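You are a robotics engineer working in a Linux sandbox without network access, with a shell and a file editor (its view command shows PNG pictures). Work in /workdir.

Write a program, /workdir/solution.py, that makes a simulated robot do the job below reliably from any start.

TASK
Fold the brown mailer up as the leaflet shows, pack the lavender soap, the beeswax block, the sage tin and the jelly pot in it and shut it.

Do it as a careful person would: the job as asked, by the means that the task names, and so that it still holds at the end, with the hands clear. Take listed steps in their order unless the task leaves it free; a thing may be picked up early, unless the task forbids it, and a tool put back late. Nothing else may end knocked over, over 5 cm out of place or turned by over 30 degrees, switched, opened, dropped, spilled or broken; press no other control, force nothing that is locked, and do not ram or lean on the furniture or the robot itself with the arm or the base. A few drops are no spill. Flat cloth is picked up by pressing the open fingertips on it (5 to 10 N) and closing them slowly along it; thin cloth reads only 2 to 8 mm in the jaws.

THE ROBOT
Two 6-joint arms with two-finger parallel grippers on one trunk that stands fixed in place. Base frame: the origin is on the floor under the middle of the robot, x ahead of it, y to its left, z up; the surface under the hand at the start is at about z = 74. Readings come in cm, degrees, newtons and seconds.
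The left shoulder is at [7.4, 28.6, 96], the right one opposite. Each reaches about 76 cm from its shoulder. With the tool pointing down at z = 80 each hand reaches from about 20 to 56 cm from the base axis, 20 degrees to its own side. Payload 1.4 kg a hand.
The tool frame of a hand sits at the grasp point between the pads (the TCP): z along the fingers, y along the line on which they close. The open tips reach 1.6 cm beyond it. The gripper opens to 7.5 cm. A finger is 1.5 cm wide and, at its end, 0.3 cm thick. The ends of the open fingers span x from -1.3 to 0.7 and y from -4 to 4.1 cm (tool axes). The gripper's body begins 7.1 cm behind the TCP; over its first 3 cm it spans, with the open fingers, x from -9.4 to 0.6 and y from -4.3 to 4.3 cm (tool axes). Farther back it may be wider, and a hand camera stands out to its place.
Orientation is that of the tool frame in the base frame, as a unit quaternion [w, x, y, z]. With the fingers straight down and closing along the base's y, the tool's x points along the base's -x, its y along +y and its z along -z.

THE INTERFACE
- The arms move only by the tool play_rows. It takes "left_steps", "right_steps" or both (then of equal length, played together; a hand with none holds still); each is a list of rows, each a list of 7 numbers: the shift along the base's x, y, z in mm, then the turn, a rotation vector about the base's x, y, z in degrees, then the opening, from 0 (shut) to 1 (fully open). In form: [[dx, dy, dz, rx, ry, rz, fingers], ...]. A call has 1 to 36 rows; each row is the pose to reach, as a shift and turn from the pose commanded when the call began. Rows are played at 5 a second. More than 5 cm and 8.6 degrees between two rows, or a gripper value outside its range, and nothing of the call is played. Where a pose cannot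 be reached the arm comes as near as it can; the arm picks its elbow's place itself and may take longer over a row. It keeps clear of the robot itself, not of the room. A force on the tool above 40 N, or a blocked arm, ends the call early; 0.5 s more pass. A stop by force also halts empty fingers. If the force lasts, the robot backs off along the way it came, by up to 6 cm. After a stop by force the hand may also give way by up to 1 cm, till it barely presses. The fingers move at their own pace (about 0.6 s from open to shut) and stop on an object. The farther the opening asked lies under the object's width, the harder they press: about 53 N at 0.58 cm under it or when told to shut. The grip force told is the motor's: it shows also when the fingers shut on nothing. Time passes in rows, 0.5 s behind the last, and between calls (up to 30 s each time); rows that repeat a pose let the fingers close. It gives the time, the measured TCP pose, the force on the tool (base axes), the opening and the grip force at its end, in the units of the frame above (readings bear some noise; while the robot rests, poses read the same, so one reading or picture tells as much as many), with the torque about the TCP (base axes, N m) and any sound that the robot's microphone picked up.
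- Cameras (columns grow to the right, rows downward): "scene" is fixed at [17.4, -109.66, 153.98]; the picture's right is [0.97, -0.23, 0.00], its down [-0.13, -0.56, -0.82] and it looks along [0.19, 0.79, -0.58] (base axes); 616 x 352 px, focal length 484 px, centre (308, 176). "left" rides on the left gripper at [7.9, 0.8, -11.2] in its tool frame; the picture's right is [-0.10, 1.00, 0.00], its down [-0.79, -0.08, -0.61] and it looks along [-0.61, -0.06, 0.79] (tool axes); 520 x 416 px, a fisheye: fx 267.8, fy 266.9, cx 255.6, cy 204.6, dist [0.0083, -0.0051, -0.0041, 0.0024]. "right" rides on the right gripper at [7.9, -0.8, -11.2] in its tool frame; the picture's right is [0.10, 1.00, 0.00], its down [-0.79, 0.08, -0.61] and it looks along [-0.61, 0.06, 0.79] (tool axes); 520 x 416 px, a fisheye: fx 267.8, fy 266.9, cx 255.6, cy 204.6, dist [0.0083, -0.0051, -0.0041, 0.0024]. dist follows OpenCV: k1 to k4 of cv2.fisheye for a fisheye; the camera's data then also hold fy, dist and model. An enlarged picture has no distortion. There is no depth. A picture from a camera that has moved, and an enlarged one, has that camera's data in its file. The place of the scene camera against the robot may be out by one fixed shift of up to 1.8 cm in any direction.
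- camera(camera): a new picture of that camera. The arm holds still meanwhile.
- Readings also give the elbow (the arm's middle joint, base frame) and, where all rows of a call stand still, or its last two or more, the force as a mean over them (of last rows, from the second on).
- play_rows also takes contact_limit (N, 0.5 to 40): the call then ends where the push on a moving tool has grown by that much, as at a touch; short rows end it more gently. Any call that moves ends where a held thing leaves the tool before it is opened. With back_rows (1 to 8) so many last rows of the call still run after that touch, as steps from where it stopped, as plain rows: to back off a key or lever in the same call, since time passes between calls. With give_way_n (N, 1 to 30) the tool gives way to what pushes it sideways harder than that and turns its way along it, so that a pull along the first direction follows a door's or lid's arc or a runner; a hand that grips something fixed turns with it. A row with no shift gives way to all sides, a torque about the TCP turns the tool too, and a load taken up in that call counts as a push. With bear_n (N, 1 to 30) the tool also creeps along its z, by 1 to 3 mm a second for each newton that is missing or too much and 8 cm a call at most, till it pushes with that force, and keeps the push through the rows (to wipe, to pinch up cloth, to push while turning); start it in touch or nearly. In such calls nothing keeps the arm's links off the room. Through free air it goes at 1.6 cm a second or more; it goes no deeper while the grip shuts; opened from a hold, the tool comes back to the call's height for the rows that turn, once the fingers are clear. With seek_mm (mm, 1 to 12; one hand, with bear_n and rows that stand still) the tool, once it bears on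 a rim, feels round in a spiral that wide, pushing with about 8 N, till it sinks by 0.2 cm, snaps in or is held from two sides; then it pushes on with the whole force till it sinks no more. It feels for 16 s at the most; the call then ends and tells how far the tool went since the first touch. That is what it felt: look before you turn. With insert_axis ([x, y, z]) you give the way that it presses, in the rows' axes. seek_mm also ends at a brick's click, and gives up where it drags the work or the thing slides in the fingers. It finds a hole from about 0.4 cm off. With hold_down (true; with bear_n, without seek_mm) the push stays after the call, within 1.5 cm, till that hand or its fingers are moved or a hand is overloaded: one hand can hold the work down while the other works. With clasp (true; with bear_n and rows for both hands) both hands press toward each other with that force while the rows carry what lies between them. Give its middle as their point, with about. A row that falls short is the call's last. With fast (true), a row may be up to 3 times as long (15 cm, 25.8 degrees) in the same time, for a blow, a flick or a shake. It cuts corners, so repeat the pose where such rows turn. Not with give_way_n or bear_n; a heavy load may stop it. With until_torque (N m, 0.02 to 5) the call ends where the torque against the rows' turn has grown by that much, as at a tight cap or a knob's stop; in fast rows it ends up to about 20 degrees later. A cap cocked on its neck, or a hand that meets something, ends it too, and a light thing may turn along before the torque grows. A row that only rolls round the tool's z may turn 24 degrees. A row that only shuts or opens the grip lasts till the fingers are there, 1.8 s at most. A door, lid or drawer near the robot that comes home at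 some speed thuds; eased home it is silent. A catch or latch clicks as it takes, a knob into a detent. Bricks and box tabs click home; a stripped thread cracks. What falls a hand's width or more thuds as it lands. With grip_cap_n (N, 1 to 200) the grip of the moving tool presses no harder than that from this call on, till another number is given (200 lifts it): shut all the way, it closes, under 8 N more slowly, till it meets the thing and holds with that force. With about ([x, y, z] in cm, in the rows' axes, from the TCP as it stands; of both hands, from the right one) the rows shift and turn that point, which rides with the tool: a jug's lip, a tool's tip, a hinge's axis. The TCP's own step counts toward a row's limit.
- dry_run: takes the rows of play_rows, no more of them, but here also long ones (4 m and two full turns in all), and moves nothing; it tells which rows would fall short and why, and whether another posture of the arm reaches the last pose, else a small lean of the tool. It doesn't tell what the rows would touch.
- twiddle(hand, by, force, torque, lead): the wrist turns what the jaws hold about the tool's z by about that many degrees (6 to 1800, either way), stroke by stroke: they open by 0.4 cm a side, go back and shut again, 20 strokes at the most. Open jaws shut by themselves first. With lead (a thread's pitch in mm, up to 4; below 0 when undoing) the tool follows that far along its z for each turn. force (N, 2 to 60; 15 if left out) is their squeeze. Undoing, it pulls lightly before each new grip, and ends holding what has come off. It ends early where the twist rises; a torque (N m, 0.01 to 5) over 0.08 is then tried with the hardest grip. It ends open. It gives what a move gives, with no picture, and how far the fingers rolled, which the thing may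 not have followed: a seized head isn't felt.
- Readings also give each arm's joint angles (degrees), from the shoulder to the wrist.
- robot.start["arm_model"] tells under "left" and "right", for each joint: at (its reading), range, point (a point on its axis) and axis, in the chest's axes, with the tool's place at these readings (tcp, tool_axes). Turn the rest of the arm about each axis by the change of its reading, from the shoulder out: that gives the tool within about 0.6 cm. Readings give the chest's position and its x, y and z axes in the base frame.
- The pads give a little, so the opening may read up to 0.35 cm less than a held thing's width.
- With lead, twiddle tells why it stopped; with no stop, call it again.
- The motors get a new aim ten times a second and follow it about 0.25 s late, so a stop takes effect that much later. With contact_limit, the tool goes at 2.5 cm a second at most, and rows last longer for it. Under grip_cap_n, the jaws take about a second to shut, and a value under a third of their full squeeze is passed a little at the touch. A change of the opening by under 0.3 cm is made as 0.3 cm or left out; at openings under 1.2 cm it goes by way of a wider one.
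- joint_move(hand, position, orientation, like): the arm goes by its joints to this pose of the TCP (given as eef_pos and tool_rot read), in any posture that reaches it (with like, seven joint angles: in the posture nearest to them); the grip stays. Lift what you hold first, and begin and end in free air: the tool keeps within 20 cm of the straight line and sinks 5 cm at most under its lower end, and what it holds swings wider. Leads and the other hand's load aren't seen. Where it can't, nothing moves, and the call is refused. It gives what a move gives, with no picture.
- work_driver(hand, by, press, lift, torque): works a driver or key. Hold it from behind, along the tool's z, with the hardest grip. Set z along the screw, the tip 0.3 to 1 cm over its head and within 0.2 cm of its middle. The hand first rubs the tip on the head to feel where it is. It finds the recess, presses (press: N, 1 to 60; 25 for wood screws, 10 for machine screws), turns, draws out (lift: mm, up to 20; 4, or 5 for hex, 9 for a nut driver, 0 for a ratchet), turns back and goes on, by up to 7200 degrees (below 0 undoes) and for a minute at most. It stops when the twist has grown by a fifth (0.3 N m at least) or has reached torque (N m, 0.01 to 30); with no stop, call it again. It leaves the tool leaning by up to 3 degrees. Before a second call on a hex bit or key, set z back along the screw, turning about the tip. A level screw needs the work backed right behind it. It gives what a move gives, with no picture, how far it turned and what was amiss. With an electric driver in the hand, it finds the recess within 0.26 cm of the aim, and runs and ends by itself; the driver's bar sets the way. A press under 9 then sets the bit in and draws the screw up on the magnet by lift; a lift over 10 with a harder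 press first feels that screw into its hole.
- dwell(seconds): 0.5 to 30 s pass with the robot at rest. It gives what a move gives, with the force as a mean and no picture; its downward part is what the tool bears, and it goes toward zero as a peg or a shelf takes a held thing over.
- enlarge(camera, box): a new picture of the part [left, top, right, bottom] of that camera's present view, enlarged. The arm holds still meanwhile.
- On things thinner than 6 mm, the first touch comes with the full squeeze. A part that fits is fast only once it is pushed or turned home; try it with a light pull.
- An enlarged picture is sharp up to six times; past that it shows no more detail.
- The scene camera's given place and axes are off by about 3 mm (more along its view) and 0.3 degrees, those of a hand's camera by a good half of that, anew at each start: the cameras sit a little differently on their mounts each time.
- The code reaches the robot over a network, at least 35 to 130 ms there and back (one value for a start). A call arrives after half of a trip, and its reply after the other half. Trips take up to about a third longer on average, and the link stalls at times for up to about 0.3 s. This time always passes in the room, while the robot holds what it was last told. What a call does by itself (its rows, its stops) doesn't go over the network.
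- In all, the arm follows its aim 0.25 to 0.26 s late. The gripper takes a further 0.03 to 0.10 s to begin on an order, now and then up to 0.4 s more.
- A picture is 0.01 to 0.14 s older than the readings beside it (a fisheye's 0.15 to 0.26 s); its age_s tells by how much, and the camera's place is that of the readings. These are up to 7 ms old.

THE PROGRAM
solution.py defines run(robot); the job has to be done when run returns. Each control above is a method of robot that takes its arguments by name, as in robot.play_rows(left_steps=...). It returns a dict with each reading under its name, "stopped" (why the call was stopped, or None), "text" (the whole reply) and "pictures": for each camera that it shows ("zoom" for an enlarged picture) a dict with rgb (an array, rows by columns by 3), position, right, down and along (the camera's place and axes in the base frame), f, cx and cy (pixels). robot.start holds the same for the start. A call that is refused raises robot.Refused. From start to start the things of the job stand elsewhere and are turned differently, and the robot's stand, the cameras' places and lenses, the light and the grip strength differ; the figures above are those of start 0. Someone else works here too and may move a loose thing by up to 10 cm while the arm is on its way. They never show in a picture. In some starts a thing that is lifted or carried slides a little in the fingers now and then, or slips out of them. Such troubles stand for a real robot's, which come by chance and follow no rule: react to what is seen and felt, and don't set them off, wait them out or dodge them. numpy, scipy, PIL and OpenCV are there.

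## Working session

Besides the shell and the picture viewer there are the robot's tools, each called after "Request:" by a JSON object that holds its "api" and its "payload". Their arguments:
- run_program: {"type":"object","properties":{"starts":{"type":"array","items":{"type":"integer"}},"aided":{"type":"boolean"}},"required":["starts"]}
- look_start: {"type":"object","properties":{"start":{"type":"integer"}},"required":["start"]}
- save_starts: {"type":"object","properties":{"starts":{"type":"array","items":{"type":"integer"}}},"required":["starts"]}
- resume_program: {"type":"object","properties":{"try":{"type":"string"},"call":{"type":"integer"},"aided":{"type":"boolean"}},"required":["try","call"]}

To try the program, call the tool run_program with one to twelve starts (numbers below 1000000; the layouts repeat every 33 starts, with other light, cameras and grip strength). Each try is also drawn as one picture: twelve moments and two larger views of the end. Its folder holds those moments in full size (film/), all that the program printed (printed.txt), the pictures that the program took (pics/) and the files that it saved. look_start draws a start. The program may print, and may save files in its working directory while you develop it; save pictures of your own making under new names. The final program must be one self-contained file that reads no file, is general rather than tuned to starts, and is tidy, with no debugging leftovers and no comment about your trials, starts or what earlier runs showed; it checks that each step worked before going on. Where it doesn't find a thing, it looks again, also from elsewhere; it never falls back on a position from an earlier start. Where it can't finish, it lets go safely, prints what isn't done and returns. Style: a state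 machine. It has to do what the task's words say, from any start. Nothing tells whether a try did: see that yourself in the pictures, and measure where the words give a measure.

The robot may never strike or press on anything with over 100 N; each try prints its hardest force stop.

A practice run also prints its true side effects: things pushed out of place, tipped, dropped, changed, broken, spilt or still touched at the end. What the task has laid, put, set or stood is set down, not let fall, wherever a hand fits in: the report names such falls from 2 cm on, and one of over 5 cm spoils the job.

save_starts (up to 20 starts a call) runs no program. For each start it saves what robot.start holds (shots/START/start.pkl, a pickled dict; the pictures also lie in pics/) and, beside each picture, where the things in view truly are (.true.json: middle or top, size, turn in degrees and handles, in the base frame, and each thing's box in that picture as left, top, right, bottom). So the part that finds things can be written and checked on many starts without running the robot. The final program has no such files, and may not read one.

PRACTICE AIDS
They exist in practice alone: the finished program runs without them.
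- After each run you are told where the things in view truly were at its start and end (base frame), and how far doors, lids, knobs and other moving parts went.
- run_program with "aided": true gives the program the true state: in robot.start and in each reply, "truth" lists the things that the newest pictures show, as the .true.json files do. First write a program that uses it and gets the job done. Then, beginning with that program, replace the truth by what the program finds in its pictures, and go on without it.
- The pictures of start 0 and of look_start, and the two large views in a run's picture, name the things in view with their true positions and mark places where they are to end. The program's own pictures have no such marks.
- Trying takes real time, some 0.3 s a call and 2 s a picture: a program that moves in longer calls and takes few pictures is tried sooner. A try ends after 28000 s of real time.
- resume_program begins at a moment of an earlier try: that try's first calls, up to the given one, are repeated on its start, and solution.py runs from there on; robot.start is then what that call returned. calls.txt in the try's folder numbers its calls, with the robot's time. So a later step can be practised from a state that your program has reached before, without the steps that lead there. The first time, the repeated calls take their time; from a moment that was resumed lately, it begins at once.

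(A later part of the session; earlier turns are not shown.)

Request:
{"api": "run_program", "payload": {"starts": [124,118,101,105,109,111,113,121,122,128,129,104], "aided": true}}

```text
start 124: the program ran to its end; ended at 2092 s after 943 calls; force stops 0; side effects: none; picture: runs/102_start124/film.png
truly, at the start (base frame, cm): brown mailer middle [35.8, 16.1, 74.1], turned 155.0 degrees; lavender soap middle [25.7, -20.8, 75.2], turned -154.0 degrees; brown mailer inside top [35.6, 15.8, 74.3], turned 155.0 degrees; beeswax block middle [48.9, 40.5, 75.0], turned -29.0 degrees; sage tin middle [27.0, 44.1, 75.2], turned 19.0 degrees; jelly pot middle [34.2, -26.7, 75.9], turned 68.0 degrees; brown mailer lid middle [28.1, -0.6, 74.1], turned to -0.0 degrees (shut 90.0, open 0.0); brown mailer back wall middle [31.9, 7.7, 74.1], turned to -0.0 degrees (shut 90.0, open 0.0); brown mailer right lid wing middle [18.0, 3.9, 74.1], turned to 0.0 degrees (shut 90.0, open 0.0); brown mailer tuck flap middle [24.4, -8.6, 74.1], turned to -0.0 degrees (shut 90.0, open 0.0); brown mailer left lid wing middle [38.0, -5.3, 74.1], turned to 0.0 degrees (shut 90.0, open 0.0); brown mailer right back ear middle [20.8, 13.0, 74.1], turned to 0.0 degrees (shut 90.0, open 0.0); brown mailer left back ear middle [43.1, 2.7, 74.1], turned to 0.0 degrees (shut 90.0, open 0.0); brown mailer right front ear middle [28.6, 29.6, 74.1], turned to -0.0 degrees (shut 90.0, open 0.0); brown mailer right outer wall middle [24.0, 21.6, 74.1], turned to -0.0 degrees (shut 90.0, open 0.0); brown mailer front wall middle [39.7, 24.5, 74.1], turned to 0.0 degrees (shut 90.0, open 0.0)
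truly, at the end (base frame, cm): brown mailer middle [39.5, 0.4, 74.1], turned -88.0 degrees; brown mailer left wall top middle [39.1, 9.9, 80.4], turned to 93.3 degrees (shut 90.0, open 0.0); brown mailer right wall top middle [39.9, -9.1, 80.4], turned to 92.9 degrees (shut 90.0, open 0.0); brown mailer left outer wall middle [39.1, 10.3, 77.3], turned to 89.6 degrees (shut 90.0, open 0.0); brown mailer left lid wing middle [39.2, 9.1, 78.0], turned to 90.3 degrees (shut 90.0, open 0.0); brown mailer right outer wall middle [39.9, -9.4, 77.3], turned to 89.6 degrees (shut 90.0, open 0.0); brown mailer right lid wing middle [39.8, -8.2, 78.0], turned to 91.8 degrees (shut 90.0, open 0.0); brown mailer right inner wall middle [39.9, -8.7, 77.3], turned to 86.5 degrees (shut 90.0, open 0.0); brown mailer lid middle [39.6, 0.4, 80.4], turned to 89.8 degrees (shut 90.0, open 0.0); brown mailer front wall middle [33.3, 0.2, 77.3], turned to 89.4 degrees (shut 90.0, open 0.0); brown mailer back wall middle [45.6, 0.7, 77.3], turned to 90.9 degrees (shut 90.0, open 0.0)
truly, parts that move: brown mailer lid turns from 90 (shut) to 0 (open) degrees: -0 at the start, -6.7 to 91.3 on the way, 89.8 at the end; brown mailer back wall turns from 90 (shut) to 0 (open) degrees: -0 at the start, -0 to 91.2 on the way, 90.9 at the end; brown mailer right lid wing turns from 90 (shut) to 0 (open) degrees: 0 at the start, -3.9 to 153.5 on the way, 91.8 at the end; brown mailer tuck flap turns from 90 (shut) to 0 (open) degrees: -0 at the start, -0 to 136 on the way, 89.9 at the end; brown mailer left lid wing turns from 90 (shut) to 0 (open) degrees: 0 at the start, 0 to 151.2 on the way, 90.3 at the end; brown mailer right back ear turns from 90 (shut) to 0 (open) degrees: 0 at the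 start, -23.5 to 152.6 on the way, 89.5 at the end; brown mailer left back ear turns from 90 (shut) to 0 (open) degrees: 0 at the start, -23.8 to 151.3 on the way, 89.6 at the end; brown mailer right front ear turns from 90 (shut) to 0 (open) degrees: -0 at the start, -25 to 154 on the way, 89.5 at the end
pack: the jelly pot is not where it was

start 118: the program ran to its end; ended at 1947 s after 875 calls; force stops 0; side effects: none; picture: runs/102_start118/film.png
truly, at the start (base frame, cm): brown mailer middle [40.9, -0.1, 74.1], turned -78.0 degrees; lavender soap middle [65.9, -16.1, 75.2], turned 107.0 degrees; brown mailer inside top [41.3, 0.0, 74.3], turned -78.0 degrees; beeswax block middle [47.1, 25.3, 75.0], turned -85.0 degrees; sage tin middle [28.6, 29.9, 75.2], turned -16.0 degrees; jelly pot middle [45.6, -27.7, 75.9], turned -34.0 degrees; brown mailer right front ear middle [34.4, -14.0, 74.1], turned to -0.0 degrees (shut 90.0, open 0.0); brown mailer front wall middle [31.8, -2.0, 74.1], turned to 0.0 degrees (shut 90.0, open 0.0); brown mailer right outer wall middle [43.6, -12.8, 74.1], turned to 0.0 degrees (shut 90.0, open 0.0); brown mailer right wall top middle [44.3, -16.2, 74.1], turned to 0.0 degrees (shut 90.0, open 0.0); brown mailer right inner wall middle [45.0, -19.6, 74.1], turned to 0.0 degrees (shut 90.0, open 0.0); brown mailer left front ear middle [29.4, 10.0, 74.1], turned to -0.0 degrees (shut 90.0, open 0.0); brown mailer left inner wall middle [36.7, 19.4, 74.1], turned to 0.0 degrees (shut 90.0, open 0.0); brown mailer left wall top middle [37.5, 16.0, 74.1], turned to 0.0 degrees (shut 90.0, open 0.0); brown mailer left outer wall middle [38.2, 12.6, 74.1], turned to 0.0 degrees (shut 90.0, open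 0.0); brown mailer right back ear middle [52.4, -10.1, 74.1], turned to 0.0 degrees (shut 90.0, open 0.0)
truly, at the end (base frame, cm): brown mailer middle [42.1, -0.6, 74.1], turned -86.0 degrees; brown mailer left wall top middle [41.5, 8.9, 80.5], turned to 89.5 degrees (shut 90.0, open 0.0); brown mailer right wall top middle [42.7, -10.1, 80.5], turned to 89.7 degrees (shut 90.0, open 0.0); brown mailer left front ear middle [38.1, 8.7, 77.2], turned to 89.7 degrees (shut 90.0, open 0.0); brown mailer left outer wall middle [41.5, 9.2, 77.3], turned to 89.6 degrees (shut 90.0, open 0.0); brown mailer left inner wall middle [41.5, 8.5, 77.4], turned to 89.8 degrees (shut 90.0, open 0.0); brown mailer right outer wall middle [42.7, -10.4, 77.3], turned to 89.6 degrees (shut 90.0, open 0.0); brown mailer left lid wing middle [41.6, 7.8, 77.9], turned to 97.2 degrees (shut 90.0, open 0.0); brown mailer right inner wall middle [42.7, -9.7, 77.4], turned to 89.6 degrees (shut 90.0, open 0.0); brown mailer front wall middle [35.9, -1.0, 77.3], turned to 89.3 degrees (shut 90.0, open 0.0); brown mailer tuck flap middle [36.2, -1.0, 77.2], turned to 88.5 degrees (shut 90.0, open 0.0); brown mailer lid middle [42.1, -0.6, 80.2], turned to 91.1 degrees (shut 90.0, open 0.0)
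truly, parts that move: brown mailer right front ear turns from 90 (shut) to 0 (open) degrees: -0 at the start, -27.8 to 152.5 on the way, 89.5 at the end; brown mailer front wall turns from 90 (shut) to 0 (open) degrees: 0 at the start, 0 to 148.1 on the way, 89.3 at the end; brown mailer right outer wall turns from 90 (shut) to 0 (open) degrees: 0 at the start, -0.1 to 90.4 on the way, 89.6 at the end; brown mailer right wall top turns from 90 (shut) to 0 (open) degrees: 0 at the start, 0 to 94.2 on the way, 89.7 at the end; brown mailer right inner wall turns from 90 (shut) to 0 (open) degrees: 0 at the start, 0 to 108.7 on the way, 89.6 at the end; brown mailer left front ear turns from 90 (shut) to 0 (open) degrees: -0 at the start, -27.8 to 167.2 on the way, 89.7 at the end; brown mailer left inner wall turns from 90 (shut) to 0 (open) degrees: 0 at the start, 0 to 110.7 on the way, 89.8 at the end; brown mailer left wall top turns from 90 (shut) to 0 (open) degrees: 0 at the start, 0 to 91.1 on the way, 89.5 at the end

start 101: the program ran to its end; ended at 1863 s after 836 calls; force stops 0; side effects: none; picture: runs/102_start101/film.png
truly, at the start (base frame, cm): brown mailer middle [43.6, -7.6, 74.1], turned -81.0 degrees; lavender soap middle [62.1, -25.6, 75.2], turned -52.0 degrees; brown mailer inside top [44.0, -7.5, 74.3], turned -81.0 degrees; beeswax block middle [33.9, 19.3, 75.0], turned -5.0 degrees; sage tin middle [41.8, 31.8, 75.2], turned 102.0 degrees; jelly pot middle [50.3, -38.9, 75.9], turned 173.0 degrees; brown mailer left front ear middle [32.7, 3.1, 74.1], turned to -0.0 degrees (shut 90.0, open 0.0); brown mailer left inner wall middle [40.5, 12.1, 74.1], turned to 0.0 degrees (shut 90.0, open 0.0); brown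 mailer left wall top middle [41.1, 8.7, 74.1], turned to 0.0 degrees (shut 90.0, open 0.0); brown mailer left outer wall middle [41.6, 5.3, 74.1], turned to 0.0 degrees (shut 90.0, open 0.0); brown mailer right front ear middle [36.4, -21.1, 74.1], turned to -0.0 degrees (shut 90.0, open 0.0); brown mailer front wall middle [34.4, -9.0, 74.1], turned to 0.0 degrees (shut 90.0, open 0.0); brown mailer left back ear middle [50.8, 5.9, 74.1], turned to 0.0 degrees (shut 90.0, open 0.0); brown mailer right outer wall middle [45.6, -20.4, 74.1], turned to 0.0 degrees (shut 90.0, open 0.0); brown mailer right wall top middle [46.1, -23.9, 74.1], turned to 0.0 degrees (shut 90.0, open 0.0); brown mailer right inner wall middle [46.6, -27.3, 74.1], turned to 0.0 degrees (shut 90.0, open 0.0)
truly, at the end (base frame, cm): brown mailer middle [40.0, -0.8, 74.1], turned -92.0 degrees; lavender soap middle [39.2, 5.2, 75.5], turned -6.0 degrees; brown mailer inside top [40.4, -0.8, 74.3], turned -92.0 degrees; beeswax block middle [39.5, 0.0, 75.3], turned -1.0 degrees; sage tin middle [37.6, -5.2, 75.5], turned 24.0 degrees; brown mailer right wall top middle [39.7, -10.3, 80.4], turned to 92.8 degrees (shut 90.0, open 0.0); brown mailer left wall top middle [40.2, 8.8, 80.5], turned to 84.8 degrees (shut 90.0, open 0.0); brown mailer right outer wall middle [39.7, -10.6, 77.3], turned to 89.6 degrees (shut 90.0, open 0.0); brown mailer left outer wall middle [40.2, 9.1, 77.3], turned to 89.6 degrees (shut 90.0, open 0.0); brown mailer left inner wall middle [40.2, 8.4, 77.4], turned to 94.5 degrees (shut 90.0, open 0.0); brown mailer left lid wing middle [40.2, 8.0, 77.9], turned to 89.1 degrees (shut 90.0, open 0.0); brown mailer lid middle [40.0, -0.8, 80.2], turned to 91.0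 degrees (shut 90.0, open 0.0); brown mailer front wall middle [33.8, -0.6, 77.3], turned to 89.2 degrees (shut 90.0, open 0.0); brown mailer tuck flap middle [34.1, -0.6, 77.2], turned to 88.6 degrees (shut 90.0, open 0.0)
truly, parts that move: brown mailer left front ear turns from 90 (shut) to 0 (open) degrees: -0 at the start, -27 to 150.8 on the way, 89.5 at the end; brown mailer left inner wall turns from 90 (shut) to 0 (open) degrees: 0 at the start, 0 to 111 on the way, 94.5 at the end; brown mailer left wall top turns from 90 (shut) to 0 (open) degrees: 0 at the start, 0 to 84.9 on the way, 84.8 at the end; brown mailer left outer wall turns from 90 (shut) to 0 (open) degrees: 0 at the start, -2.6 to 90.4 on the way, 89.6 at the end; brown mailer right front ear turns from 90 (shut) to 0 (open) degrees: -0 at the start, -27 to 169.1 on the way, 89.6 at the end; brown mailer front wall turns from 90 (shut) to 0 (open) degrees: 0 at the start, 0 to 147.4 on the way, 89.2 at the end; brown mailer left back ear turns from 90 (shut) to 0 (open) degrees: 0 at the start, -19.8 to 144.9 on the way, 89.5 at the end; brown mailer right outer wall turns from 90 (shut) to 0 (open) degrees: 0 at the start, -2.2 to 90.4 on the way, 89.6 at the end
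back_wall: the left hand did not get to [39.2 -2.1 92.2]
pack: the sage tin is not where it was

start 105: the program ran to its end; ended at 1959 s after 876 calls; force stops 0; side effects: none; picture: runs/102_start105/film.png
truly, at the start (base frame, cm): brown mailer middle [40.1, -5.1, 74.1], turned -93.0 degrees; lavender soap middle [30.8, -41.1, 75.2], turned -154.0 degrees; brown mailer inside top [40.5, -5.2, 74.3], turned -93.0 degrees; beeswax block middle [64.7, 16.0, 75.0], turned -134.0 degrees; sage tin middle [55.6, 14.9, 75.2], turned -179.0 degrees; jelly pot middle [58.1, -30.2, 75.9], turned 57.0 degrees; brown mailer right front ear middle [30.2, -16.9, 74.1], turned to -0.0 degrees (shut 90.0, open 0.0); brown mailer right outer wall middle [39.3, -18.1, 74.1], turned to 0.0 degrees (shut 90.0, open 0.0); brown mailer right wall top middle [39.2, -21.6, 74.1], turned to 0.0 degrees (shut 90.0, open 0.0); brown mailer right inner wall middle [39.0, -25.0, 74.1], turned to 0.0 degrees (shut 90.0, open 0.0); brown mailer front wall middle [30.8, -4.6, 74.1], turned to 0.0 degrees (shut 90.0, open 0.0); brown mailer right back ear middle [48.5, -17.9, 74.1], turned to 0.0 degrees (shut 90.0, open 0.0); brown mailer back wall middle [49.4, -5.6, 74.1], turned to -0.0 degrees (shut 90.0, open 0.0); brown mailer left front ear middle [31.6, 7.6, 74.1], turned to -0.0 degrees (shut 90.0, open 0.0); brown mailer left inner wall middle [41.1, 14.8, 74.1], turned to 0.0 degrees (shut 90.0, open 0.0); brown mailer left outer wall middle [40.8, 7.8, 74.1], turned to 0.0 degrees (shut 90.0, open 0.0)
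truly, at the end (base frame, cm): brown mailer middle [39.4, -0.1, 74.1], turned -91.0 degrees; lavender soap middle [38.8, 5.1, 75.5], turned -177.0 degrees; brown mailer inside top [39.8, -0.1, 74.3], turned -91.0 degrees; beeswax block middle [39.3, 0.2, 75.3], turned -178.0 degrees; sage tin middle [37.1, -4.8, 75.5], turned -79.0 degrees; jelly pot middle [42.2, -5.5, 76.2], turned 132.0 degrees; brown mailer left wall top middle [39.5, 9.4, 80.4], turned to 92.5 degrees (shut 90.0, open 0.0); brown mailer right wall top middle [39.3, -9.6, 80.5], turned to 79.0 degrees (shut 90.0, open 0.0); brown mailer left outer wall middle [39.5, 9.7, 77.3], turned to 89.6 degrees (shut 90.0, open 0.0); brown mailer right outer wall middle [39.3, -10.0, 77.3], turned to 89.7 degrees (shut 90.0, open 0.0); brown mailer left inner wall middle [39.5, 9.0, 77.3], turned to 86.8 degrees (shut 90.0, open 0.0); brown mailer left lid wing middle [39.5, 8.5, 77.9], turned to 91.5 degrees (shut 90.0, open 0.0); brown mailer right inner wall middle [39.3, -9.3, 77.5], turned to 100.3 degrees (shut 90.0, open 0.0); brown mailer right lid wing middle [39.3, -8.8, 77.9], turned to 89.1 degrees (shut 90.0, open 0.0); brown mailer lid middle [39.4, -0.1, 80.2], turned to 91.0 degrees (shut 90.0, open 0.0); brown mailer front wall middle [33.2, -0.1, 77.3], turned to 89.2 degrees (shut 90.0, open 0.0)
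truly, parts that move: brown mailer right front ear turns from 90 (shut) to 0 (open) degrees: -0 at the start, -10.2 to 164.9 on the way, 89.6 at the end; brown mailer right outer wall turns from 90 (shut) to 0 (open) degrees: 0 at the start, 0 to 91.2 on the way, 89.7 at the end; brown mailer right wall top turns from 90 (shut) to 0 (open) degrees: 0 at the start, 0 to 79.5 on the way, 79 at the end; brown mailer right inner wall turns from 90 (shut) to 0 (open) degrees: 0 at the start, 0 to 108 on the way, 100.3 at the end; brown mailer front wall turns from 90 (shut) to 0 (open) degrees: 0 at the start, 0 to 141.2 on the way, 89.2 at the end; brown mailer right back ear turns from 90 (shut) to 0 (open) degrees: 0 at the start, -16.3 to 143.2 on the way, 89.6 at the end; brown mailer back wall turns from 90 (shut) to 0 (open) degrees: -0 at the start, -0 to 91.2 on the way, 91.2 at the end; brown mailer left front ear turns from 90 (shut) to 0 (open) degrees: -0 at the start, -10.2 to 157.3 on the way, 89.5 at the end
clear: the jelly pot is not where it was

start 109: the program ran to its end; ended at 1764 s after 754 calls; force stops 0; side effects: none; picture: runs/102_start109/film.png
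truly, at the start (base frame, cm): brown mailer middle [35.2, 4.5, 74.1], turned -119.0 degrees; lavender soap middle [59.9, -21.8, 75.2], turned 106.0 degrees; brown mailer inside top [35.6, 4.3, 74.3], turned -119.0 degrees; beeswax block middle [53.8, 28.5, 75.0], turned 67.0 degrees; sage tin middle [23.4, 25.3, 75.2], turned 151.0 degrees; jelly pot middle [25.3, -32.3, 75.9], turned -128.0 degrees; brown mailer right inner wall middle [25.7, -13.0, 74.1], turned to 0.0 degrees (shut 90.0, open 0.0); brown mailer right wall top middle [27.3, -10.0, 74.1], turned to 0.0 degrees (shut 90.0, open 0.0); brown mailer front wall middle [27.1, 8.9, 74.1], turned to 0.0 degrees (shut 90.0, open 0.0); brown mailer left front ear middle [33.0, 19.6, 74.1], turned to -0.0 degrees (shut 90.0, open 0.0); brown mailer right outer wall middle [29.0, -7.0, 74.1], turned to 0.0 degrees (shut 90.0, open 0.0); brown mailer right back ear middle [37.4, -10.7, 74.1], turned to 0.0 degrees (shut 90.0, open 0.0); brown mailer left outer wall middle [41.4, 15.9, 74.1], turned to 0.0 degrees (shut 90.0, open 0.0); brown mailer left wall top middle [43.1, 18.9, 74.1], turned to 0.0 degrees (shut 90.0, open 0.0); brown mailer right front ear middle [21.3, -1.9, 74.1], turned to -0.0 degrees (shut 90.0, open 0.0); brown mailer right lid wing middle [46.2, -14.1, 74.1], turned to 0.0 degrees (shut 90.0, open 0.0)
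truly, at the end (base frame, cm): brown mailer middle [39.7, -0.4, 74.1], turned -91.0 degrees; brown mailer right wall top middle [39.5, -9.9, 80.4], turned to 90.8 degrees (shut 90.0, open 0.0); brown mailer left wall top middle [39.8, 9.1, 80.5], turned to 84.2 degrees (shut 90.0, open 0.0); brown mailer right outer wall middle [39.4, -10.2, 77.3], turned to 89.6 degrees (shut 90.0, open 0.0); brown mailer left outer wall middle [39.9, 9.5, 77.3], turned to 89.6 degrees (shut 90.0, open 0.0); brown mailer right inner wall middle [39.5, -9.5, 77.3], turned to 88.6 degrees (shut 90.0, open 0.0); brown mailer left inner wall middle [39.8, 8.7, 77.4], turned to 95.1 degrees (shut 90.0, open 0.0); brown mailer left lid wing middle [39.9, 8.3, 77.9], turned to 89.1 degrees (shut 90.0, open 0.0); brown mailer lid middle [39.7, -0.4, 80.2], turned to 91.2 degrees (shut 90.0, open 0.0); brown mailer front wall middle [33.5, -0.3, 77.3], turned to 89.3 degrees (shut 90.0, open 0.0); brown mailer back wall middle [45.7, -0.5, 77.3], turned to 91.0 degrees (shut 90.0, open 0.0)
truly, parts that move: brown mailer right inner wall turns from 90 (shut) to 0 (open) degrees: 0 at the start, 0 to 106.6 on the way, 88.6 at the end; brown mailer right wall top turns from 90 (shut) to 0 (open) degrees: 0 at the start, 0 to 92 on the way, 90.8 at the end; brown mailer front wall turns from 90 (shut) to 0 (open) degrees: 0 at the start, 0 to 147.4 on the way, 89.3 at the end; brown mailer left front ear turns from 90 (shut) to 0 (open) degrees: -0 at the start, -26.7 to 153.8 on the way, 89.5 at the end; brown mailer right outer wall turns from 90 (shut) to 0 (open) degrees: 0 at the start, -1 to 90.4 on the way, 89.6 at the end; brown mailer right back ear turns from 90 (shut) to 0 (open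) degrees: 0 at the start, -22.7 to 151.6 on the way, 89.5 at the end; brown mailer left outer wall turns from 90 (shut) to 0 (open) degrees: 0 at the start, 0 to 90.4 on the way, 89.6 at the end; brown mailer left wall top turns from 90 (shut) to 0 (open) degrees: 0 at the start, 0 to 85.2 on the way, 84.2 at the end

start 111: the program ran to its end; ended at 1853 s after 810 calls; force stops 0; side effects: none; picture: runs/102_start111/film.png
truly, at the start (base frame, cm): brown mailer middle [28.2, -0.6, 74.1], turned -64.0 degrees; lavender soap middle [50.8, -15.1, 75.2], turned 63.0 degrees; brown mailer inside top [28.6, -0.4, 74.3], turned -64.0 degrees; beeswax block middle [47.5, 32.8, 75.0], turned 177.0 degrees; sage tin middle [26.4, 39.2, 75.2], turned -132.0 degrees; jelly pot middle [20.7, -23.6, 75.9], turned -99.0 degrees; brown mailer right outer wall middle [34.0, -12.2, 74.1], turned to 0.0 degrees (shut 90.0, open 0.0); brown mailer right wall top middle [35.5, -15.4, 74.1], turned to 0.0 degrees (shut 90.0, open 0.0); brown mailer right front ear middle [25.4, -15.6, 74.1], turned to -0.0 degrees (shut 90.0, open 0.0); brown mailer right back ear middle [41.8, -7.5, 74.1], turned to 0.0 degrees (shut 90.0, open 0.0); brown mailer right inner wall middle [37.0, -18.4, 74.1], turned to 0.0 degrees (shut 90.0, open 0.0); brown mailer front wall middle [19.9, -4.7, 74.1], turned to 0.0 degrees (shut 90.0, open 0.0); brown mailer back wall middle [36.5, 3.6, 74.1], turned to -0.0 degrees (shut 90.0, open 0.0); brown mailer left back ear middle [31.0, 14.5, 74.1], turned to 0.0 degrees (shut 90.0, open 0.0); brown mailer left lid wing middle [39.9, 17.5, 74.1], turned to 0.0 degrees (shut 90.0, open 0.0); brown mailer right lid wing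 middle [49.7, -2.2, 74.1], turned to 0.0 degrees (shut 90.0, open 0.0)
truly, at the end (base frame, cm): brown mailer middle [41.6, -0.1, 74.1], turned -87.0 degrees; brown mailer left wall top middle [41.1, 9.4, 80.5], turned to 84.8 degrees (shut 90.0, open 0.0); brown mailer right wall top middle [42.2, -9.6, 80.5], turned to 85.4 degrees (shut 90.0, open 0.0); brown mailer left outer wall middle [41.1, 9.8, 77.3], turned to 89.6 degrees (shut 90.0, open 0.0); brown mailer right outer wall middle [42.2, -9.9, 77.3], turned to 89.6 degrees (shut 90.0, open 0.0); brown mailer left inner wall middle [41.1, 9.1, 77.4], turned to 94.5 degrees (shut 90.0, open 0.0); brown mailer left lid wing middle [41.2, 8.6, 77.9], turned to 89.4 degrees (shut 90.0, open 0.0); brown mailer right inner wall middle [42.1, -9.2, 77.4], turned to 94.0 degrees (shut 90.0, open 0.0); brown mailer front wall middle [35.4, -0.4, 77.3], turned to 89.2 degrees (shut 90.0, open 0.0); brown mailer lid middle [41.7, -0.1, 80.2], turned to 91.0 degrees (shut 90.0, open 0.0); brown mailer back wall middle [47.7, 0.3, 77.3], turned to 91.2 degrees (shut 90.0, open 0.0)
truly, parts that move: brown mailer right outer wall turns from 90 (shut) to 0 (open) degrees: 0 at the start, -0.2 to 90.4 on the way, 89.6 at the end; brown mailer right wall top turns from 90 (shut) to 0 (open) degrees: 0 at the start, 0 to 86.6 on the way, 85.4 at the end; brown mailer right front ear turns from 90 (shut) to 0 (open) degrees: -0 at the start, -8.2 to 166.2 on the way, 89.6 at the end; brown mailer right back ear turns from 90 (shut) to 0 (open) degrees: 0 at the start, -15.7 to 144.4 on the way, 89.5 at the end; brown mailer right inner wall turns from 90 (shut) to 0 (open) degrees: 0 at the start, 0 to 109.4 on the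 way, 94 at the end; brown mailer front wall turns from 90 (shut) to 0 (open) degrees: 0 at the start, 0 to 140.2 on the way, 89.2 at the end; brown mailer back wall turns from 90 (shut) to 0 (open) degrees: -0 at the start, -0 to 91.2 on the way, 91.2 at the end; brown mailer left back ear turns from 90 (shut) to 0 (open) degrees: 0 at the start, -13.8 to 148.1 on the way, 89.6 at the end
pack: the left hand did not get to [ 20.6 -24.   80.8]

start 113: the program ran to its end; ended at 1908 s after 883 calls; force stops 0; side effects: none; picture: runs/102_start113/film.png
truly, at the start (base frame, cm): brown mailer middle [43.5, 1.9, 74.1], turned -81.0 degrees; lavender soap middle [59.7, -13.4, 75.2], turned 84.0 degrees; brown mailer inside top [43.9, 2.0, 74.3], turned -81.0 degrees; beeswax block middle [50.0, 40.0, 75.0], turned -17.0 degrees; sage tin middle [40.6, 39.3, 75.2], turned 140.0 degrees; jelly pot middle [48.9, -30.1, 75.9], turned -163.0 degrees; brown mailer left wall top middle [41.0, 18.2, 74.1], turned to 0.0 degrees (shut 90.0, open 0.0); brown mailer left inner wall middle [40.5, 21.6, 74.1], turned to 0.0 degrees (shut 90.0, open 0.0); brown mailer left front ear middle [32.6, 12.7, 74.1], turned to -0.0 degrees (shut 90.0, open 0.0); brown mailer left outer wall middle [41.6, 14.8, 74.1], turned to 0.0 degrees (shut 90.0, open 0.0); brown mailer left back ear middle [50.7, 15.4, 74.1], turned to 0.0 degrees (shut 90.0, open 0.0); brown mailer front wall middle [34.4, 0.5, 74.1], turned to 0.0 degrees (shut 90.0, open 0.0); brown mailer back wall middle [52.7, 3.4, 74.1], turned to -0.0 degrees (shut 90.0, open 0.0); brown mailer left lid wing middle [60.2, 15.7, 74.1], turned to 0.0 degrees (shut 90.0, open 0.0); brown mailer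 lid middle [61.8, 4.7, 74.1], turned to -0.0 degrees (shut 90.0, open 0.0); brown mailer right front ear middle [36.3, -11.5, 74.1], turned to -0.0 degrees (shut 90.0, open 0.0)
truly, at the end (base frame, cm): brown mailer middle [39.9, 0.4, 74.1], turned -88.0 degrees; brown mailer left wall top middle [39.5, 9.9, 80.5], turned to 87.2 degrees (shut 90.0, open 0.0); brown mailer right wall top middle [40.3, -9.2, 80.5], turned to 88.0 degrees (shut 90.0, open 0.0); brown mailer left outer wall middle [39.5, 10.2, 77.3], turned to 89.6 degrees (shut 90.0, open 0.0); brown mailer left lid wing middle [39.5, 9.1, 77.9], turned to 89.1 degrees (shut 90.0, open 0.0); brown mailer left inner wall middle [39.5, 9.5, 77.4], turned to 92.1 degrees (shut 90.0, open 0.0); brown mailer right outer wall middle [40.3, -9.5, 77.3], turned to 89.6 degrees (shut 90.0, open 0.0); brown mailer right inner wall middle [40.3, -8.8, 77.4], turned to 91.3 degrees (shut 90.0, open 0.0); brown mailer right lid wing middle [40.3, -8.4, 77.9], turned to 89.4 degrees (shut 90.0, open 0.0); brown mailer lid middle [39.9, 0.4, 80.2], turned to 91.0 degrees (shut 90.0, open 0.0); brown mailer front wall middle [33.7, 0.1, 77.3], turned to 89.2 degrees (shut 90.0, open 0.0); brown mailer back wall middle [46.0, 0.6, 77.3], turned to 91.2 degrees (shut 90.0, open 0.0)
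truly, parts that move: brown mailer left wall top turns from 90 (shut) to 0 (open) degrees: 0 at the start, 0 to 87.3 on the way, 87.2 at the end; brown mailer left inner wall turns from 90 (shut) to 0 (open) degrees: 0 at the start, 0 to 109.9 on the way, 92.1 at the end; brown mailer left front ear turns from 90 (shut) to 0 (open) degrees: -0 at the start, -28 to 155 on the way, 89.5 at the end; brown mailer left outer wall turns from 90 (shut) to 0 (open) degrees: 0 at the start, -1.7 to 90.4 on the way, 89.6 at the end; brown mailer left back ear turns from 90 (shut) to 0 (open) degrees: 0 at the start, -17.2 to 146.5 on the way, 89.6 at the end; brown mailer front wall turns from 90 (shut) to 0 (open) degrees: 0 at the start, 0 to 148.3 on the way, 89.2 at the end; brown mailer back wall turns from 90 (shut) to 0 (open) degrees: -0 at the start, -0 to 91.2 on the way, 91.2 at the end; brown mailer left lid wing turns from 90 (shut) to 0 (open) degrees: 0 at the start, -0.3 to 145.3 on the way, 89.1 at the end
side_walls: the right hand cannot bear down on the mailer

start 121: the program ran to its end; ended at 1719 s after 794 calls; force stops 0; side effects: none; picture: runs/102_start121/film.png
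truly, at the start (base frame, cm): brown mailer middle [39.9, 3.7, 74.1], turned -105.0 degrees; lavender soap middle [46.3, -19.2, 75.2], turned -64.0 degrees; brown mailer inside top [40.2, 3.6, 74.3], turned -105.0 degrees; beeswax block middle [35.1, 43.0, 75.0], turned -112.0 degrees; sage tin middle [68.4, 22.0, 75.2], turned 178.0 degrees; jelly pot middle [59.5, -24.0, 75.9], turned 101.0 degrees; brown mailer left front ear middle [34.2, 17.9, 74.1], turned to -0.0 degrees (shut 90.0, open 0.0); brown mailer left outer wall middle [43.2, 16.3, 74.1], turned to 0.0 degrees (shut 90.0, open 0.0); brown mailer left wall top middle [44.1, 19.6, 74.1], turned to 0.0 degrees (shut 90.0, open 0.0); brown mailer left inner wall middle [45.0, 22.9, 74.1], turned to 0.0 degrees (shut 90.0, open 0.0); brown mailer front wall middle [30.9, 6.1, 74.1], turned to 0.0 degrees (shut 90.0, open 0.0); brown mailer right wall top middle [35.6, -12.2, 74.1], turned to 0.0 degrees (shut 90.0, open 0.0); brown mailer right inner wall middle [34.7, -15.5, 74.1], turned to 0.0 degrees (shut 90.0, open 0.0); brown mailer right outer wall middle [36.5, -8.9, 74.1], turned to 0.0 degrees (shut 90.0, open 0.0); brown mailer right front ear middle [27.8, -5.7, 74.1], turned to -0.0 degrees (shut 90.0, open 0.0); brown mailer left back ear middle [51.9, 13.1, 74.1], turned to 0.0 degrees (shut 90.0, open 0.0)
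truly, at the end (base frame, cm): brown mailer middle [39.0, 0.1, 74.1], turned -95.0 degrees; lavender soap middle [38.8, 5.5, 75.5], turned -7.0 degrees; brown mailer inside top [39.4, 0.1, 74.3], turned -95.0 degrees; beeswax block middle [38.6, 0.4, 75.3], turned 176.0 degrees; sage tin middle [35.9, -4.7, 75.5], turned 145.0 degrees; brown mailer left wall top middle [39.8, 9.6, 80.5], turned to 88.5 degrees (shut 90.0, open 0.0); brown mailer right wall top middle [38.3, -9.4, 80.4], turned to 93.1 degrees (shut 90.0, open 0.0); brown mailer left outer wall middle [39.8, 9.9, 77.3], turned to 89.6 degrees (shut 90.0, open 0.0); brown mailer right outer wall middle [38.2, -9.7, 77.3], turned to 89.6 degrees (shut 90.0, open 0.0); brown mailer left inner wall middle [39.8, 9.2, 77.4], turned to 90.8 degrees (shut 90.0, open 0.0); brown mailer left lid wing middle [39.8, 8.6, 77.9], turned to 94.5 degrees (shut 90.0, open 0.0); brown mailer right inner wall middle [38.3, -9.0, 77.3], turned to 86.2 degrees (shut 90.0, open 0.0); brown mailer lid middle [39.1, 0.1, 80.2], turned to 91.4 degrees (shut 90.0, open 0.0); brown mailer front wall middle [32.9, 0.6, 77.3], turned to 89.3 degrees (shut 90.0, open 0.0); brown mailer tuck flap middle [33.2, 0.6, 77.2], turned to 88.2 degrees (shut 90.0, open 0.0)
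truly, parts that move: brown mailer left front ear turns from 90 (shut) to 0 (open) degrees: -0 at the start, -27.8 to 151.4 on the way, 89.5 at the end; brown mailer left outer wall turns from 90 (shut) to 0 (open) degrees: 0 at the start, 0 to 90.4 on the way, 89.6 at the end; brown mailer left wall top turns from 90 (shut) to 0 (open) degrees: 0 at the start, 0 to 88.7 on the way, 88.5 at the end; brown mailer left inner wall turns from 90 (shut) to 0 (open) degrees: 0 at the start, 0 to 101 on the way, 90.8 at the end; brown mailer front wall turns from 90 (shut) to 0 (open) degrees: 0 at the start, 0 to 148.2 on the way, 89.3 at the end; brown mailer right wall top turns from 90 (shut) to 0 (open) degrees: 0 at the start, 0 to 94.4 on the way, 93.1 at the end; brown mailer right inner wall turns from 90 (shut) to 0 (open) degrees: 0 at the start, 0 to 106.1 on the way, 86.2 at the end; brown mailer right outer wall turns from 90 (shut) to 0 (open) degrees: 0 at the start, -2.1 to 90.5 on the way, 89.6 at the end

start 122: the program ran to its end; ended at 1910 s after 860 calls; force stops 0; side effects: none; picture: runs/102_start122/film.png
truly, at the start (base frame, cm): brown mailer middle [35.3, -15.4, 74.1], turned -112.0 degrees; lavender soap middle [25.7, -41.4, 75.2], turned 22.0 degrees; brown mailer inside top [35.7, -15.5, 74.3], turned -112.0 degrees; beeswax block middle [39.9, 25.6, 75.0], turned -90.0 degrees; sage tin middle [29.8, 12.2, 75.2], turned -129.0 degrees; jelly pot middle [44.0, -43.4, 75.9], turned -57.0 degrees; brown mailer left front ear middle [31.5, -0.6, 74.1], turned to -0.0 degrees (shut 90.0, open 0.0); brown mailer right outer wall middle [30.3, -27.4, 74.1], turned to 0.0 degrees (shut 90.0, open 0.0); brown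 mailer right wall top middle [29.0, -30.6, 74.1], turned to 0.0 degrees (shut 90.0, open 0.0); brown mailer right back ear middle [39.1, -30.2, 74.1], turned to 0.0 degrees (shut 90.0, open 0.0); brown mailer right inner wall middle [27.7, -33.8, 74.1], turned to 0.0 degrees (shut 90.0, open 0.0); brown mailer front wall middle [26.7, -11.8, 74.1], turned to 0.0 degrees (shut 90.0, open 0.0); brown mailer left outer wall middle [40.2, -3.4, 74.1], turned to 0.0 degrees (shut 90.0, open 0.0); brown mailer left wall top middle [41.6, -0.1, 74.1], turned to 0.0 degrees (shut 90.0, open 0.0); brown mailer left inner wall middle [42.9, 3.0, 74.1], turned to 0.0 degrees (shut 90.0, open 0.0); brown mailer right front ear middle [22.1, -23.2, 74.1], turned to -0.0 degrees (shut 90.0, open 0.0)
truly, at the end (base frame, cm): brown mailer right wall top middle [39.0, -10.3, 80.4], turned to 91.3 degrees (shut 90.0, open 0.0); brown mailer left wall top middle [39.9, 8.8, 80.5], turned to 81.8 degrees (shut 90.0, open 0.0); brown mailer right outer wall middle [38.9, -10.6, 77.3], turned to 89.6 degrees (shut 90.0, open 0.0); brown mailer right inner wall middle [39.0, -9.9, 77.3], turned to 88.1 degrees (shut 90.0, open 0.0); brown mailer left outer wall middle [39.9, 9.1, 77.3], turned to 89.6 degrees (shut 90.0, open 0.0); brown mailer left inner wall middle [39.9, 8.4, 77.4], turned to 97.5 degrees (shut 90.0, open 0.0); brown mailer lid middle [39.4, -0.8, 80.2], turned to 91.0 degrees (shut 90.0, open 0.0); brown mailer front wall middle [33.2, -0.5, 77.3], turned to 89.2 degrees (shut 90.0, open 0.0); brown mailer tuck flap middle [33.5, -0.5, 77.2], turned to 88.6 degrees (shut 90.0, open 0.0); brown mailer back wall middle [45.5, -1.0, 77.3], turned to 91.2 degrees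 (shut 90.0, open 0.0)
truly, parts that move: brown mailer left front ear turns from 90 (shut) to 0 (open) degrees: -0 at the start, -27.8 to 149.2 on the way, 89.5 at the end; brown mailer right outer wall turns from 90 (shut) to 0 (open) degrees: 0 at the start, -4 to 90.4 on the way, 89.6 at the end; brown mailer right wall top turns from 90 (shut) to 0 (open) degrees: 0 at the start, 0 to 94 on the way, 91.3 at the end; brown mailer right back ear turns from 90 (shut) to 0 (open) degrees: 0 at the start, -24.3 to 161.8 on the way, 89.7 at the end; brown mailer right inner wall turns from 90 (shut) to 0 (open) degrees: 0 at the start, 0 to 105.3 on the way, 88.1 at the end; brown mailer front wall turns from 90 (shut) to 0 (open) degrees: 0 at the start, 0 to 148.3 on the way, 89.2 at the end; brown mailer left outer wall turns from 90 (shut) to 0 (open) degrees: 0 at the start, 0 to 90.4 on the way, 89.6 at the end; brown mailer left wall top turns from 90 (shut) to 0 (open) degrees: 0 at the start, 0 to 81.8 on the way, 81.8 at the end

start 128: the program ran to its end; ended at 1845 s after 801 calls; force stops 0; side effects: none; picture: runs/102_start128/film.png
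truly, at the start (base frame, cm): brown mailer middle [27.8, 7.2, 74.1], turned -79.0 degrees; lavender soap middle [38.1, -22.2, 75.2], turned 122.0 degrees; brown mailer inside top [28.1, 7.3, 74.3], turned -79.0 degrees; beeswax block middle [37.1, 30.0, 75.0], turned -161.0 degrees; sage tin middle [43.1, 41.3, 75.2], turned -169.0 degrees; jelly pot middle [27.0, -23.2, 75.9], turned -4.0 degrees; brown mailer left back ear middle [34.4, 21.0, 74.1], turned to 0.0 degrees (shut 90.0, open 0.0); brown mailer left wall top middle [24.6, 23.4, 74.1], turned to 0.0 degrees (shut 90.0, open 0.0); brown mailer left inner wall middle [23.9, 26.8, 74.1], turned to 0.0 degrees (shut 90.0, open 0.0); brown mailer left outer wall middle [25.3, 20.0, 74.1], turned to 0.0 degrees (shut 90.0, open 0.0); brown mailer right outer wall middle [30.2, -5.6, 74.1], turned to 0.0 degrees (shut 90.0, open 0.0); brown mailer left lid wing middle [43.8, 21.6, 74.1], turned to 0.0 degrees (shut 90.0, open 0.0); brown mailer right front ear middle [21.1, -6.6, 74.1], turned to -0.0 degrees (shut 90.0, open 0.0); brown mailer right wall top middle [30.9, -9.0, 74.1], turned to 0.0 degrees (shut 90.0, open 0.0); brown mailer right inner wall middle [31.6, -12.3, 74.1], turned to 0.0 degrees (shut 90.0, open 0.0); brown mailer right back ear middle [39.1, -3.1, 74.1], turned to 0.0 degrees (shut 90.0, open 0.0)
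truly, at the end (base frame, cm): brown mailer middle [40.1, 0.1, 74.1], turned -87.0 degrees; brown mailer left wall top middle [39.5, 9.6, 80.5], turned to 88.0 degrees (shut 90.0, open 0.0); brown mailer right wall top middle [40.6, -9.4, 80.5], turned to 87.2 degrees (shut 90.0, open 0.0); brown mailer left outer wall middle [39.5, 10.0, 77.3], turned to 89.6 degrees (shut 90.0, open 0.0); brown mailer right outer wall middle [40.6, -9.7, 77.3], turned to 89.6 degrees (shut 90.0, open 0.0); brown mailer left inner wall middle [39.6, 9.3, 77.4], turned to 91.3 degrees (shut 90.0, open 0.0); brown mailer right inner wall middle [40.5, -9.0, 77.4], turned to 92.1 degrees (shut 90.0, open 0.0); brown mailer left lid wing middle [39.6, 8.7, 77.9], turned to 92.3 degrees (shut 90.0, open 0.0); brown mailer lid middle [40.1, 0.1, 80.2], turned to 91.0 degrees (shut 90.0, open 0.0); brown mailer front wall middle [33.9, -0.2, 77.3], turned to 89.2 degrees (shut 90.0, open 0.0); brown mailer back wall middle [46.1, 0.5, 77.3], turned to 91.1 degrees (shut 90.0, open 0.0)
truly, parts that move: brown mailer left back ear turns from 90 (shut) to 0 (open) degrees: 0 at the start, -20.1 to 155.4 on the way, 89.6 at the end; brown mailer left wall top turns from 90 (shut) to 0 (open) degrees: 0 at the start, 0 to 88.8 on the way, 88 at the end; brown mailer left inner wall turns from 90 (shut) to 0 (open) degrees: 0 at the start, 0 to 107.1 on the way, 91.3 at the end; brown mailer left outer wall turns from 90 (shut) to 0 (open) degrees: 0 at the start, 0 to 90.4 on the way, 89.6 at the end; brown mailer right outer wall turns from 90 (shut) to 0 (open) degrees: 0 at the start, -0.2 to 90.4 on the way, 89.6 at the end; brown mailer left lid wing turns from 90 (shut) to 0 (open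) degrees: 0 at the start, -3 to 154.4 on the way, 92.3 at the end; brown mailer right front ear turns from 90 (shut) to 0 (open) degrees: -0 at the start, -27.8 to 165.7 on the way, 89.6 at the end; brown mailer right wall top turns from 90 (shut) to 0 (open) degrees: 0 at the start, 0 to 94.1 on the way, 87.2 at the end

start 129: the program ran to its end; ended at 1745 s after 788 calls; force stops 0; side effects: none; picture: runs/102_start129/film.png
truly, at the start (base frame, cm): brown mailer middle [33.5, 4.6, 74.1], turned -99.0 degrees; lavender soap middle [48.5, -18.0, 75.2], turned 79.0 degrees; brown mailer inside top [33.9, 4.5, 74.3], turned -99.0 degrees; beeswax block middle [26.9, 44.0, 75.0], turned -53.0 degrees; sage tin middle [56.1, 32.1, 75.2], turned 174.0 degrees; jelly pot middle [57.1, -14.0, 75.9], turned 31.0 degrees; brown mailer left inner wall middle [36.4, 24.3, 74.1], turned to 0.0 degrees (shut 90.0, open 0.0); brown mailer left wall top middle [35.9, 20.9, 74.1], turned to 0.0 degrees (shut 90.0, open 0.0); brown mailer left outer wall middle [35.4, 17.4, 74.1], turned to 0.0 degrees (shut 90.0, open 0.0); brown mailer left front ear middle [26.2, 18.1, 74.1], turned to -0.0 degrees (shut 90.0, open 0.0); brown mailer left back ear middle [44.4, 15.3, 74.1], turned to 0.0 degrees (shut 90.0, open 0.0); brown mailer front wall middle [24.3, 6.0, 74.1], turned to 0.0 degrees (shut 90.0, open 0.0); brown mailer left lid wing middle [53.5, 12.8, 74.1], turned to 0.0 degrees (shut 90.0, open 0.0); brown mailer back wall middle [42.7, 3.2, 74.1], turned to -0.0 degrees (shut 90.0, open 0.0); brown mailer right inner wall middle [30.5, -15.1, 74.1], turned to 0.0 degrees (shut 90.0, open 0.0); brown mailer lid middle [51.7, 1.9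, 74.1], turned to -0.0 degrees (shut 90.0, open 0.0)
truly, at the end (base frame, cm): brown mailer middle [39.4, 0.2, 74.1], turned -84.0 degrees; lavender soap middle [38.2, 5.2, 75.5], turned 5.0 degrees; brown mailer left wall top middle [38.5, 9.7, 80.5], turned to 86.3 degrees (shut 90.0, open 0.0); brown mailer right wall top middle [40.3, -9.3, 80.5], turned to 88.5 degrees (shut 90.0, open 0.0); brown mailer left front ear middle [35.1, 9.3, 77.2], turned to 89.5 degrees (shut 90.0, open 0.0); brown mailer left outer wall middle [38.5, 10.0, 77.3], turned to 89.6 degrees (shut 90.0, open 0.0); brown mailer left lid wing middle [38.5, 8.8, 78.2], turned to 91.3 degrees (shut 90.0, open 0.0); brown mailer left inner wall middle [38.5, 9.3, 77.4], turned to 93.0 degrees (shut 90.0, open 0.0); brown mailer right outer wall middle [40.4, -9.6, 77.3], turned to 89.6 degrees (shut 90.0, open 0.0); brown mailer right lid wing middle [40.2, -8.5, 78.2], turned to 89.0 degrees (shut 90.0, open 0.0); brown mailer lid middle [39.4, 0.2, 80.5], turned to 88.2 degrees (shut 90.0, open 0.0); brown mailer tuck flap middle [33.5, -0.4, 77.8], turned to 91.4 degrees (shut 90.0, open 0.0); brown mailer front wall middle [33.3, -0.4, 77.3], turned to 89.2 degrees (shut 90.0, open 0.0); brown mailer back wall middle [45.5, 0.8, 77.3], turned to 91.2 degrees (shut 90.0, open 0.0)
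truly, parts that move: brown mailer left inner wall turns from 90 (shut) to 0 (open) degrees: 0 at the start, 0 to 111.3 on the way, 93 at the end; brown mailer left wall top turns from 90 (shut) to 0 (open) degrees: 0 at the start, 0 to 93.4 on the way, 86.3 at the end; brown mailer left outer wall turns from 90 (shut) to 0 (open) degrees: 0 at the start, -0.2 to 90.4 on the way, 89.6 at the end; brown mailer left front ear turns from 90 (shut) to 0 (open) degrees: -0 at the start, -24.1 to 147.3 on the way, 89.5 at the end; brown mailer left back ear turns from 90 (shut) to 0 (open) degrees: 0 at the start, -16.2 to 153 on the way, 89.6 at the end; brown mailer front wall turns from 90 (shut) to 0 (open) degrees: 0 at the start, 0 to 146.5 on the way, 89.2 at the end; brown mailer left lid wing turns from 90 (shut) to 0 (open) degrees: 0 at the start, -3.4 to 152.7 on the way, 91.3 at the end; brown mailer back wall turns from 90 (shut) to 0 (open) degrees: -0 at the start, -0 to 91.2 on the way, 91.2 at the end

start 104: the program ran to its end; ended at 1684 s after 769 calls; force stops 0; side effects: none; picture: runs/102_start104/film.png
truly, at the start (base frame, cm): brown mailer middle [44.5, -0.9, 74.1], turned -118.0 degrees; lavender soap middle [62.5, -34.5, 75.2], turned 167.0 degrees; brown mailer inside top [44.9, -1.1, 74.3], turned -118.0 degrees; beeswax block middle [68.6, 11.3, 75.0], turned 4.0 degrees; sage tin middle [38.1, 23.1, 75.2], turned 159.0 degrees; jelly pot middle [38.3, -37.3, 75.9], turned -58.0 degrees; brown mailer front wall middle [36.3, 3.4, 74.1], turned to 0.0 degrees (shut 90.0, open 0.0); brown mailer left front ear middle [42.0, 14.2, 74.1], turned to -0.0 degrees (shut 90.0, open 0.0); brown mailer right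 inner wall middle [35.3, -18.6, 74.1], turned to 0.0 degrees (shut 90.0, open 0.0); brown mailer right wall top middle [36.9, -15.6, 74.1], turned to 0.0 degrees (shut 90.0, open 0.0); brown mailer right front ear middle [30.7, -7.5, 74.1], turned to -0.0 degrees (shut 90.0, open 0.0); brown mailer right outer wall middle [38.5, -12.5, 74.1], turned to 0.0 degrees (shut 90.0, open 0.0); brown mailer left outer wall middle [50.5, 10.6, 74.1], turned to 0.0 degrees (shut 90.0, open 0.0); brown mailer left wall top middle [52.1, 13.7, 74.1], turned to 0.0 degrees (shut 90.0, open 0.0); brown mailer right back ear middle [47.0, -16.0, 74.1], turned to 0.0 degrees (shut 90.0, open 0.0); brown mailer left inner wall middle [53.7, 16.7, 74.1], turned to 0.0 degrees (shut 90.0, open 0.0)
truly, at the end (base frame, cm): brown mailer middle [40.2, -0.6, 74.1], turned -95.0 degrees; lavender soap middle [39.9, 5.0, 75.5], turned 175.0 degrees; brown mailer inside top [40.6, -0.6, 74.3], turned -95.0 degrees; beeswax block middle [40.0, 0.0, 75.3], turned -2.0 degrees; sage tin middle [37.5, -4.8, 75.5], turned -129.0 degrees; brown mailer right wall top middle [39.4, -10.1, 80.4], turned to 92.4 degrees (shut 90.0, open 0.0); brown mailer left wall top middle [41.0, 8.9, 80.5], turned to 86.9 degrees (shut 90.0, open 0.0); brown mailer right outer wall middle [39.3, -10.4, 77.3], turned to 89.6 degrees (shut 90.0, open 0.0); brown mailer right inner wall middle [39.4, -9.7, 77.3], turned to 86.9 degrees (shut 90.0, open 0.0); brown mailer left outer wall middle [41.0, 9.2, 77.3], turned to 89.6 degrees (shut 90.0, open 0.0); brown mailer left inner wall middle [41.0, 8.5, 77.4], turned to 92.5 degrees (shut 90.0, open 0.0); brown mailer left lid wing middle [40.9, 8.1, 77.9],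 turned to 89.2 degrees (shut 90.0, open 0.0); brown mailer lid middle [40.2, -0.6, 80.2], turned to 91.0 degrees (shut 90.0, open 0.0); brown mailer front wall middle [34.0, -0.1, 77.3], turned to 89.2 degrees (shut 90.0, open 0.0); brown mailer tuck flap middle [34.3, -0.1, 77.2], turned to 88.6 degrees (shut 90.0, open 0.0); brown mailer back wall middle [46.2, -1.1, 77.3], turned to 91.2 degrees (shut 90.0, open 0.0)
truly, parts that move: brown mailer front wall turns from 90 (shut) to 0 (open) degrees: 0 at the start, 0 to 147.2 on the way, 89.2 at the end; brown mailer left front ear turns from 90 (shut) to 0 (open) degrees: -0 at the start, -26.1 to 151.5 on the way, 89.5 at the end; brown mailer right inner wall turns from 90 (shut) to 0 (open) degrees: 0 at the start, 0 to 110.5 on the way, 86.9 at the end; brown mailer right wall top turns from 90 (shut) to 0 (open) degrees: 0 at the start, 0 to 93.8 on the way, 92.4 at the end; brown mailer right front ear turns from 90 (shut) to 0 (open) degrees: -0 at the start, -26.1 to 162.8 on the way, 89.5 at the end; brown mailer right outer wall turns from 90 (shut) to 0 (open) degrees: 0 at the start, -2.1 to 90.5 on the way, 89.6 at the end; brown mailer left outer wall turns from 90 (shut) to 0 (open) degrees: 0 at the start, 0 to 90.4 on the way, 89.6 at the end; brown mailer left wall top turns from 90 (shut) to 0 (open) degrees: 0 at the start, 0 to 87.8 on the way, 86.9 at the end
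```

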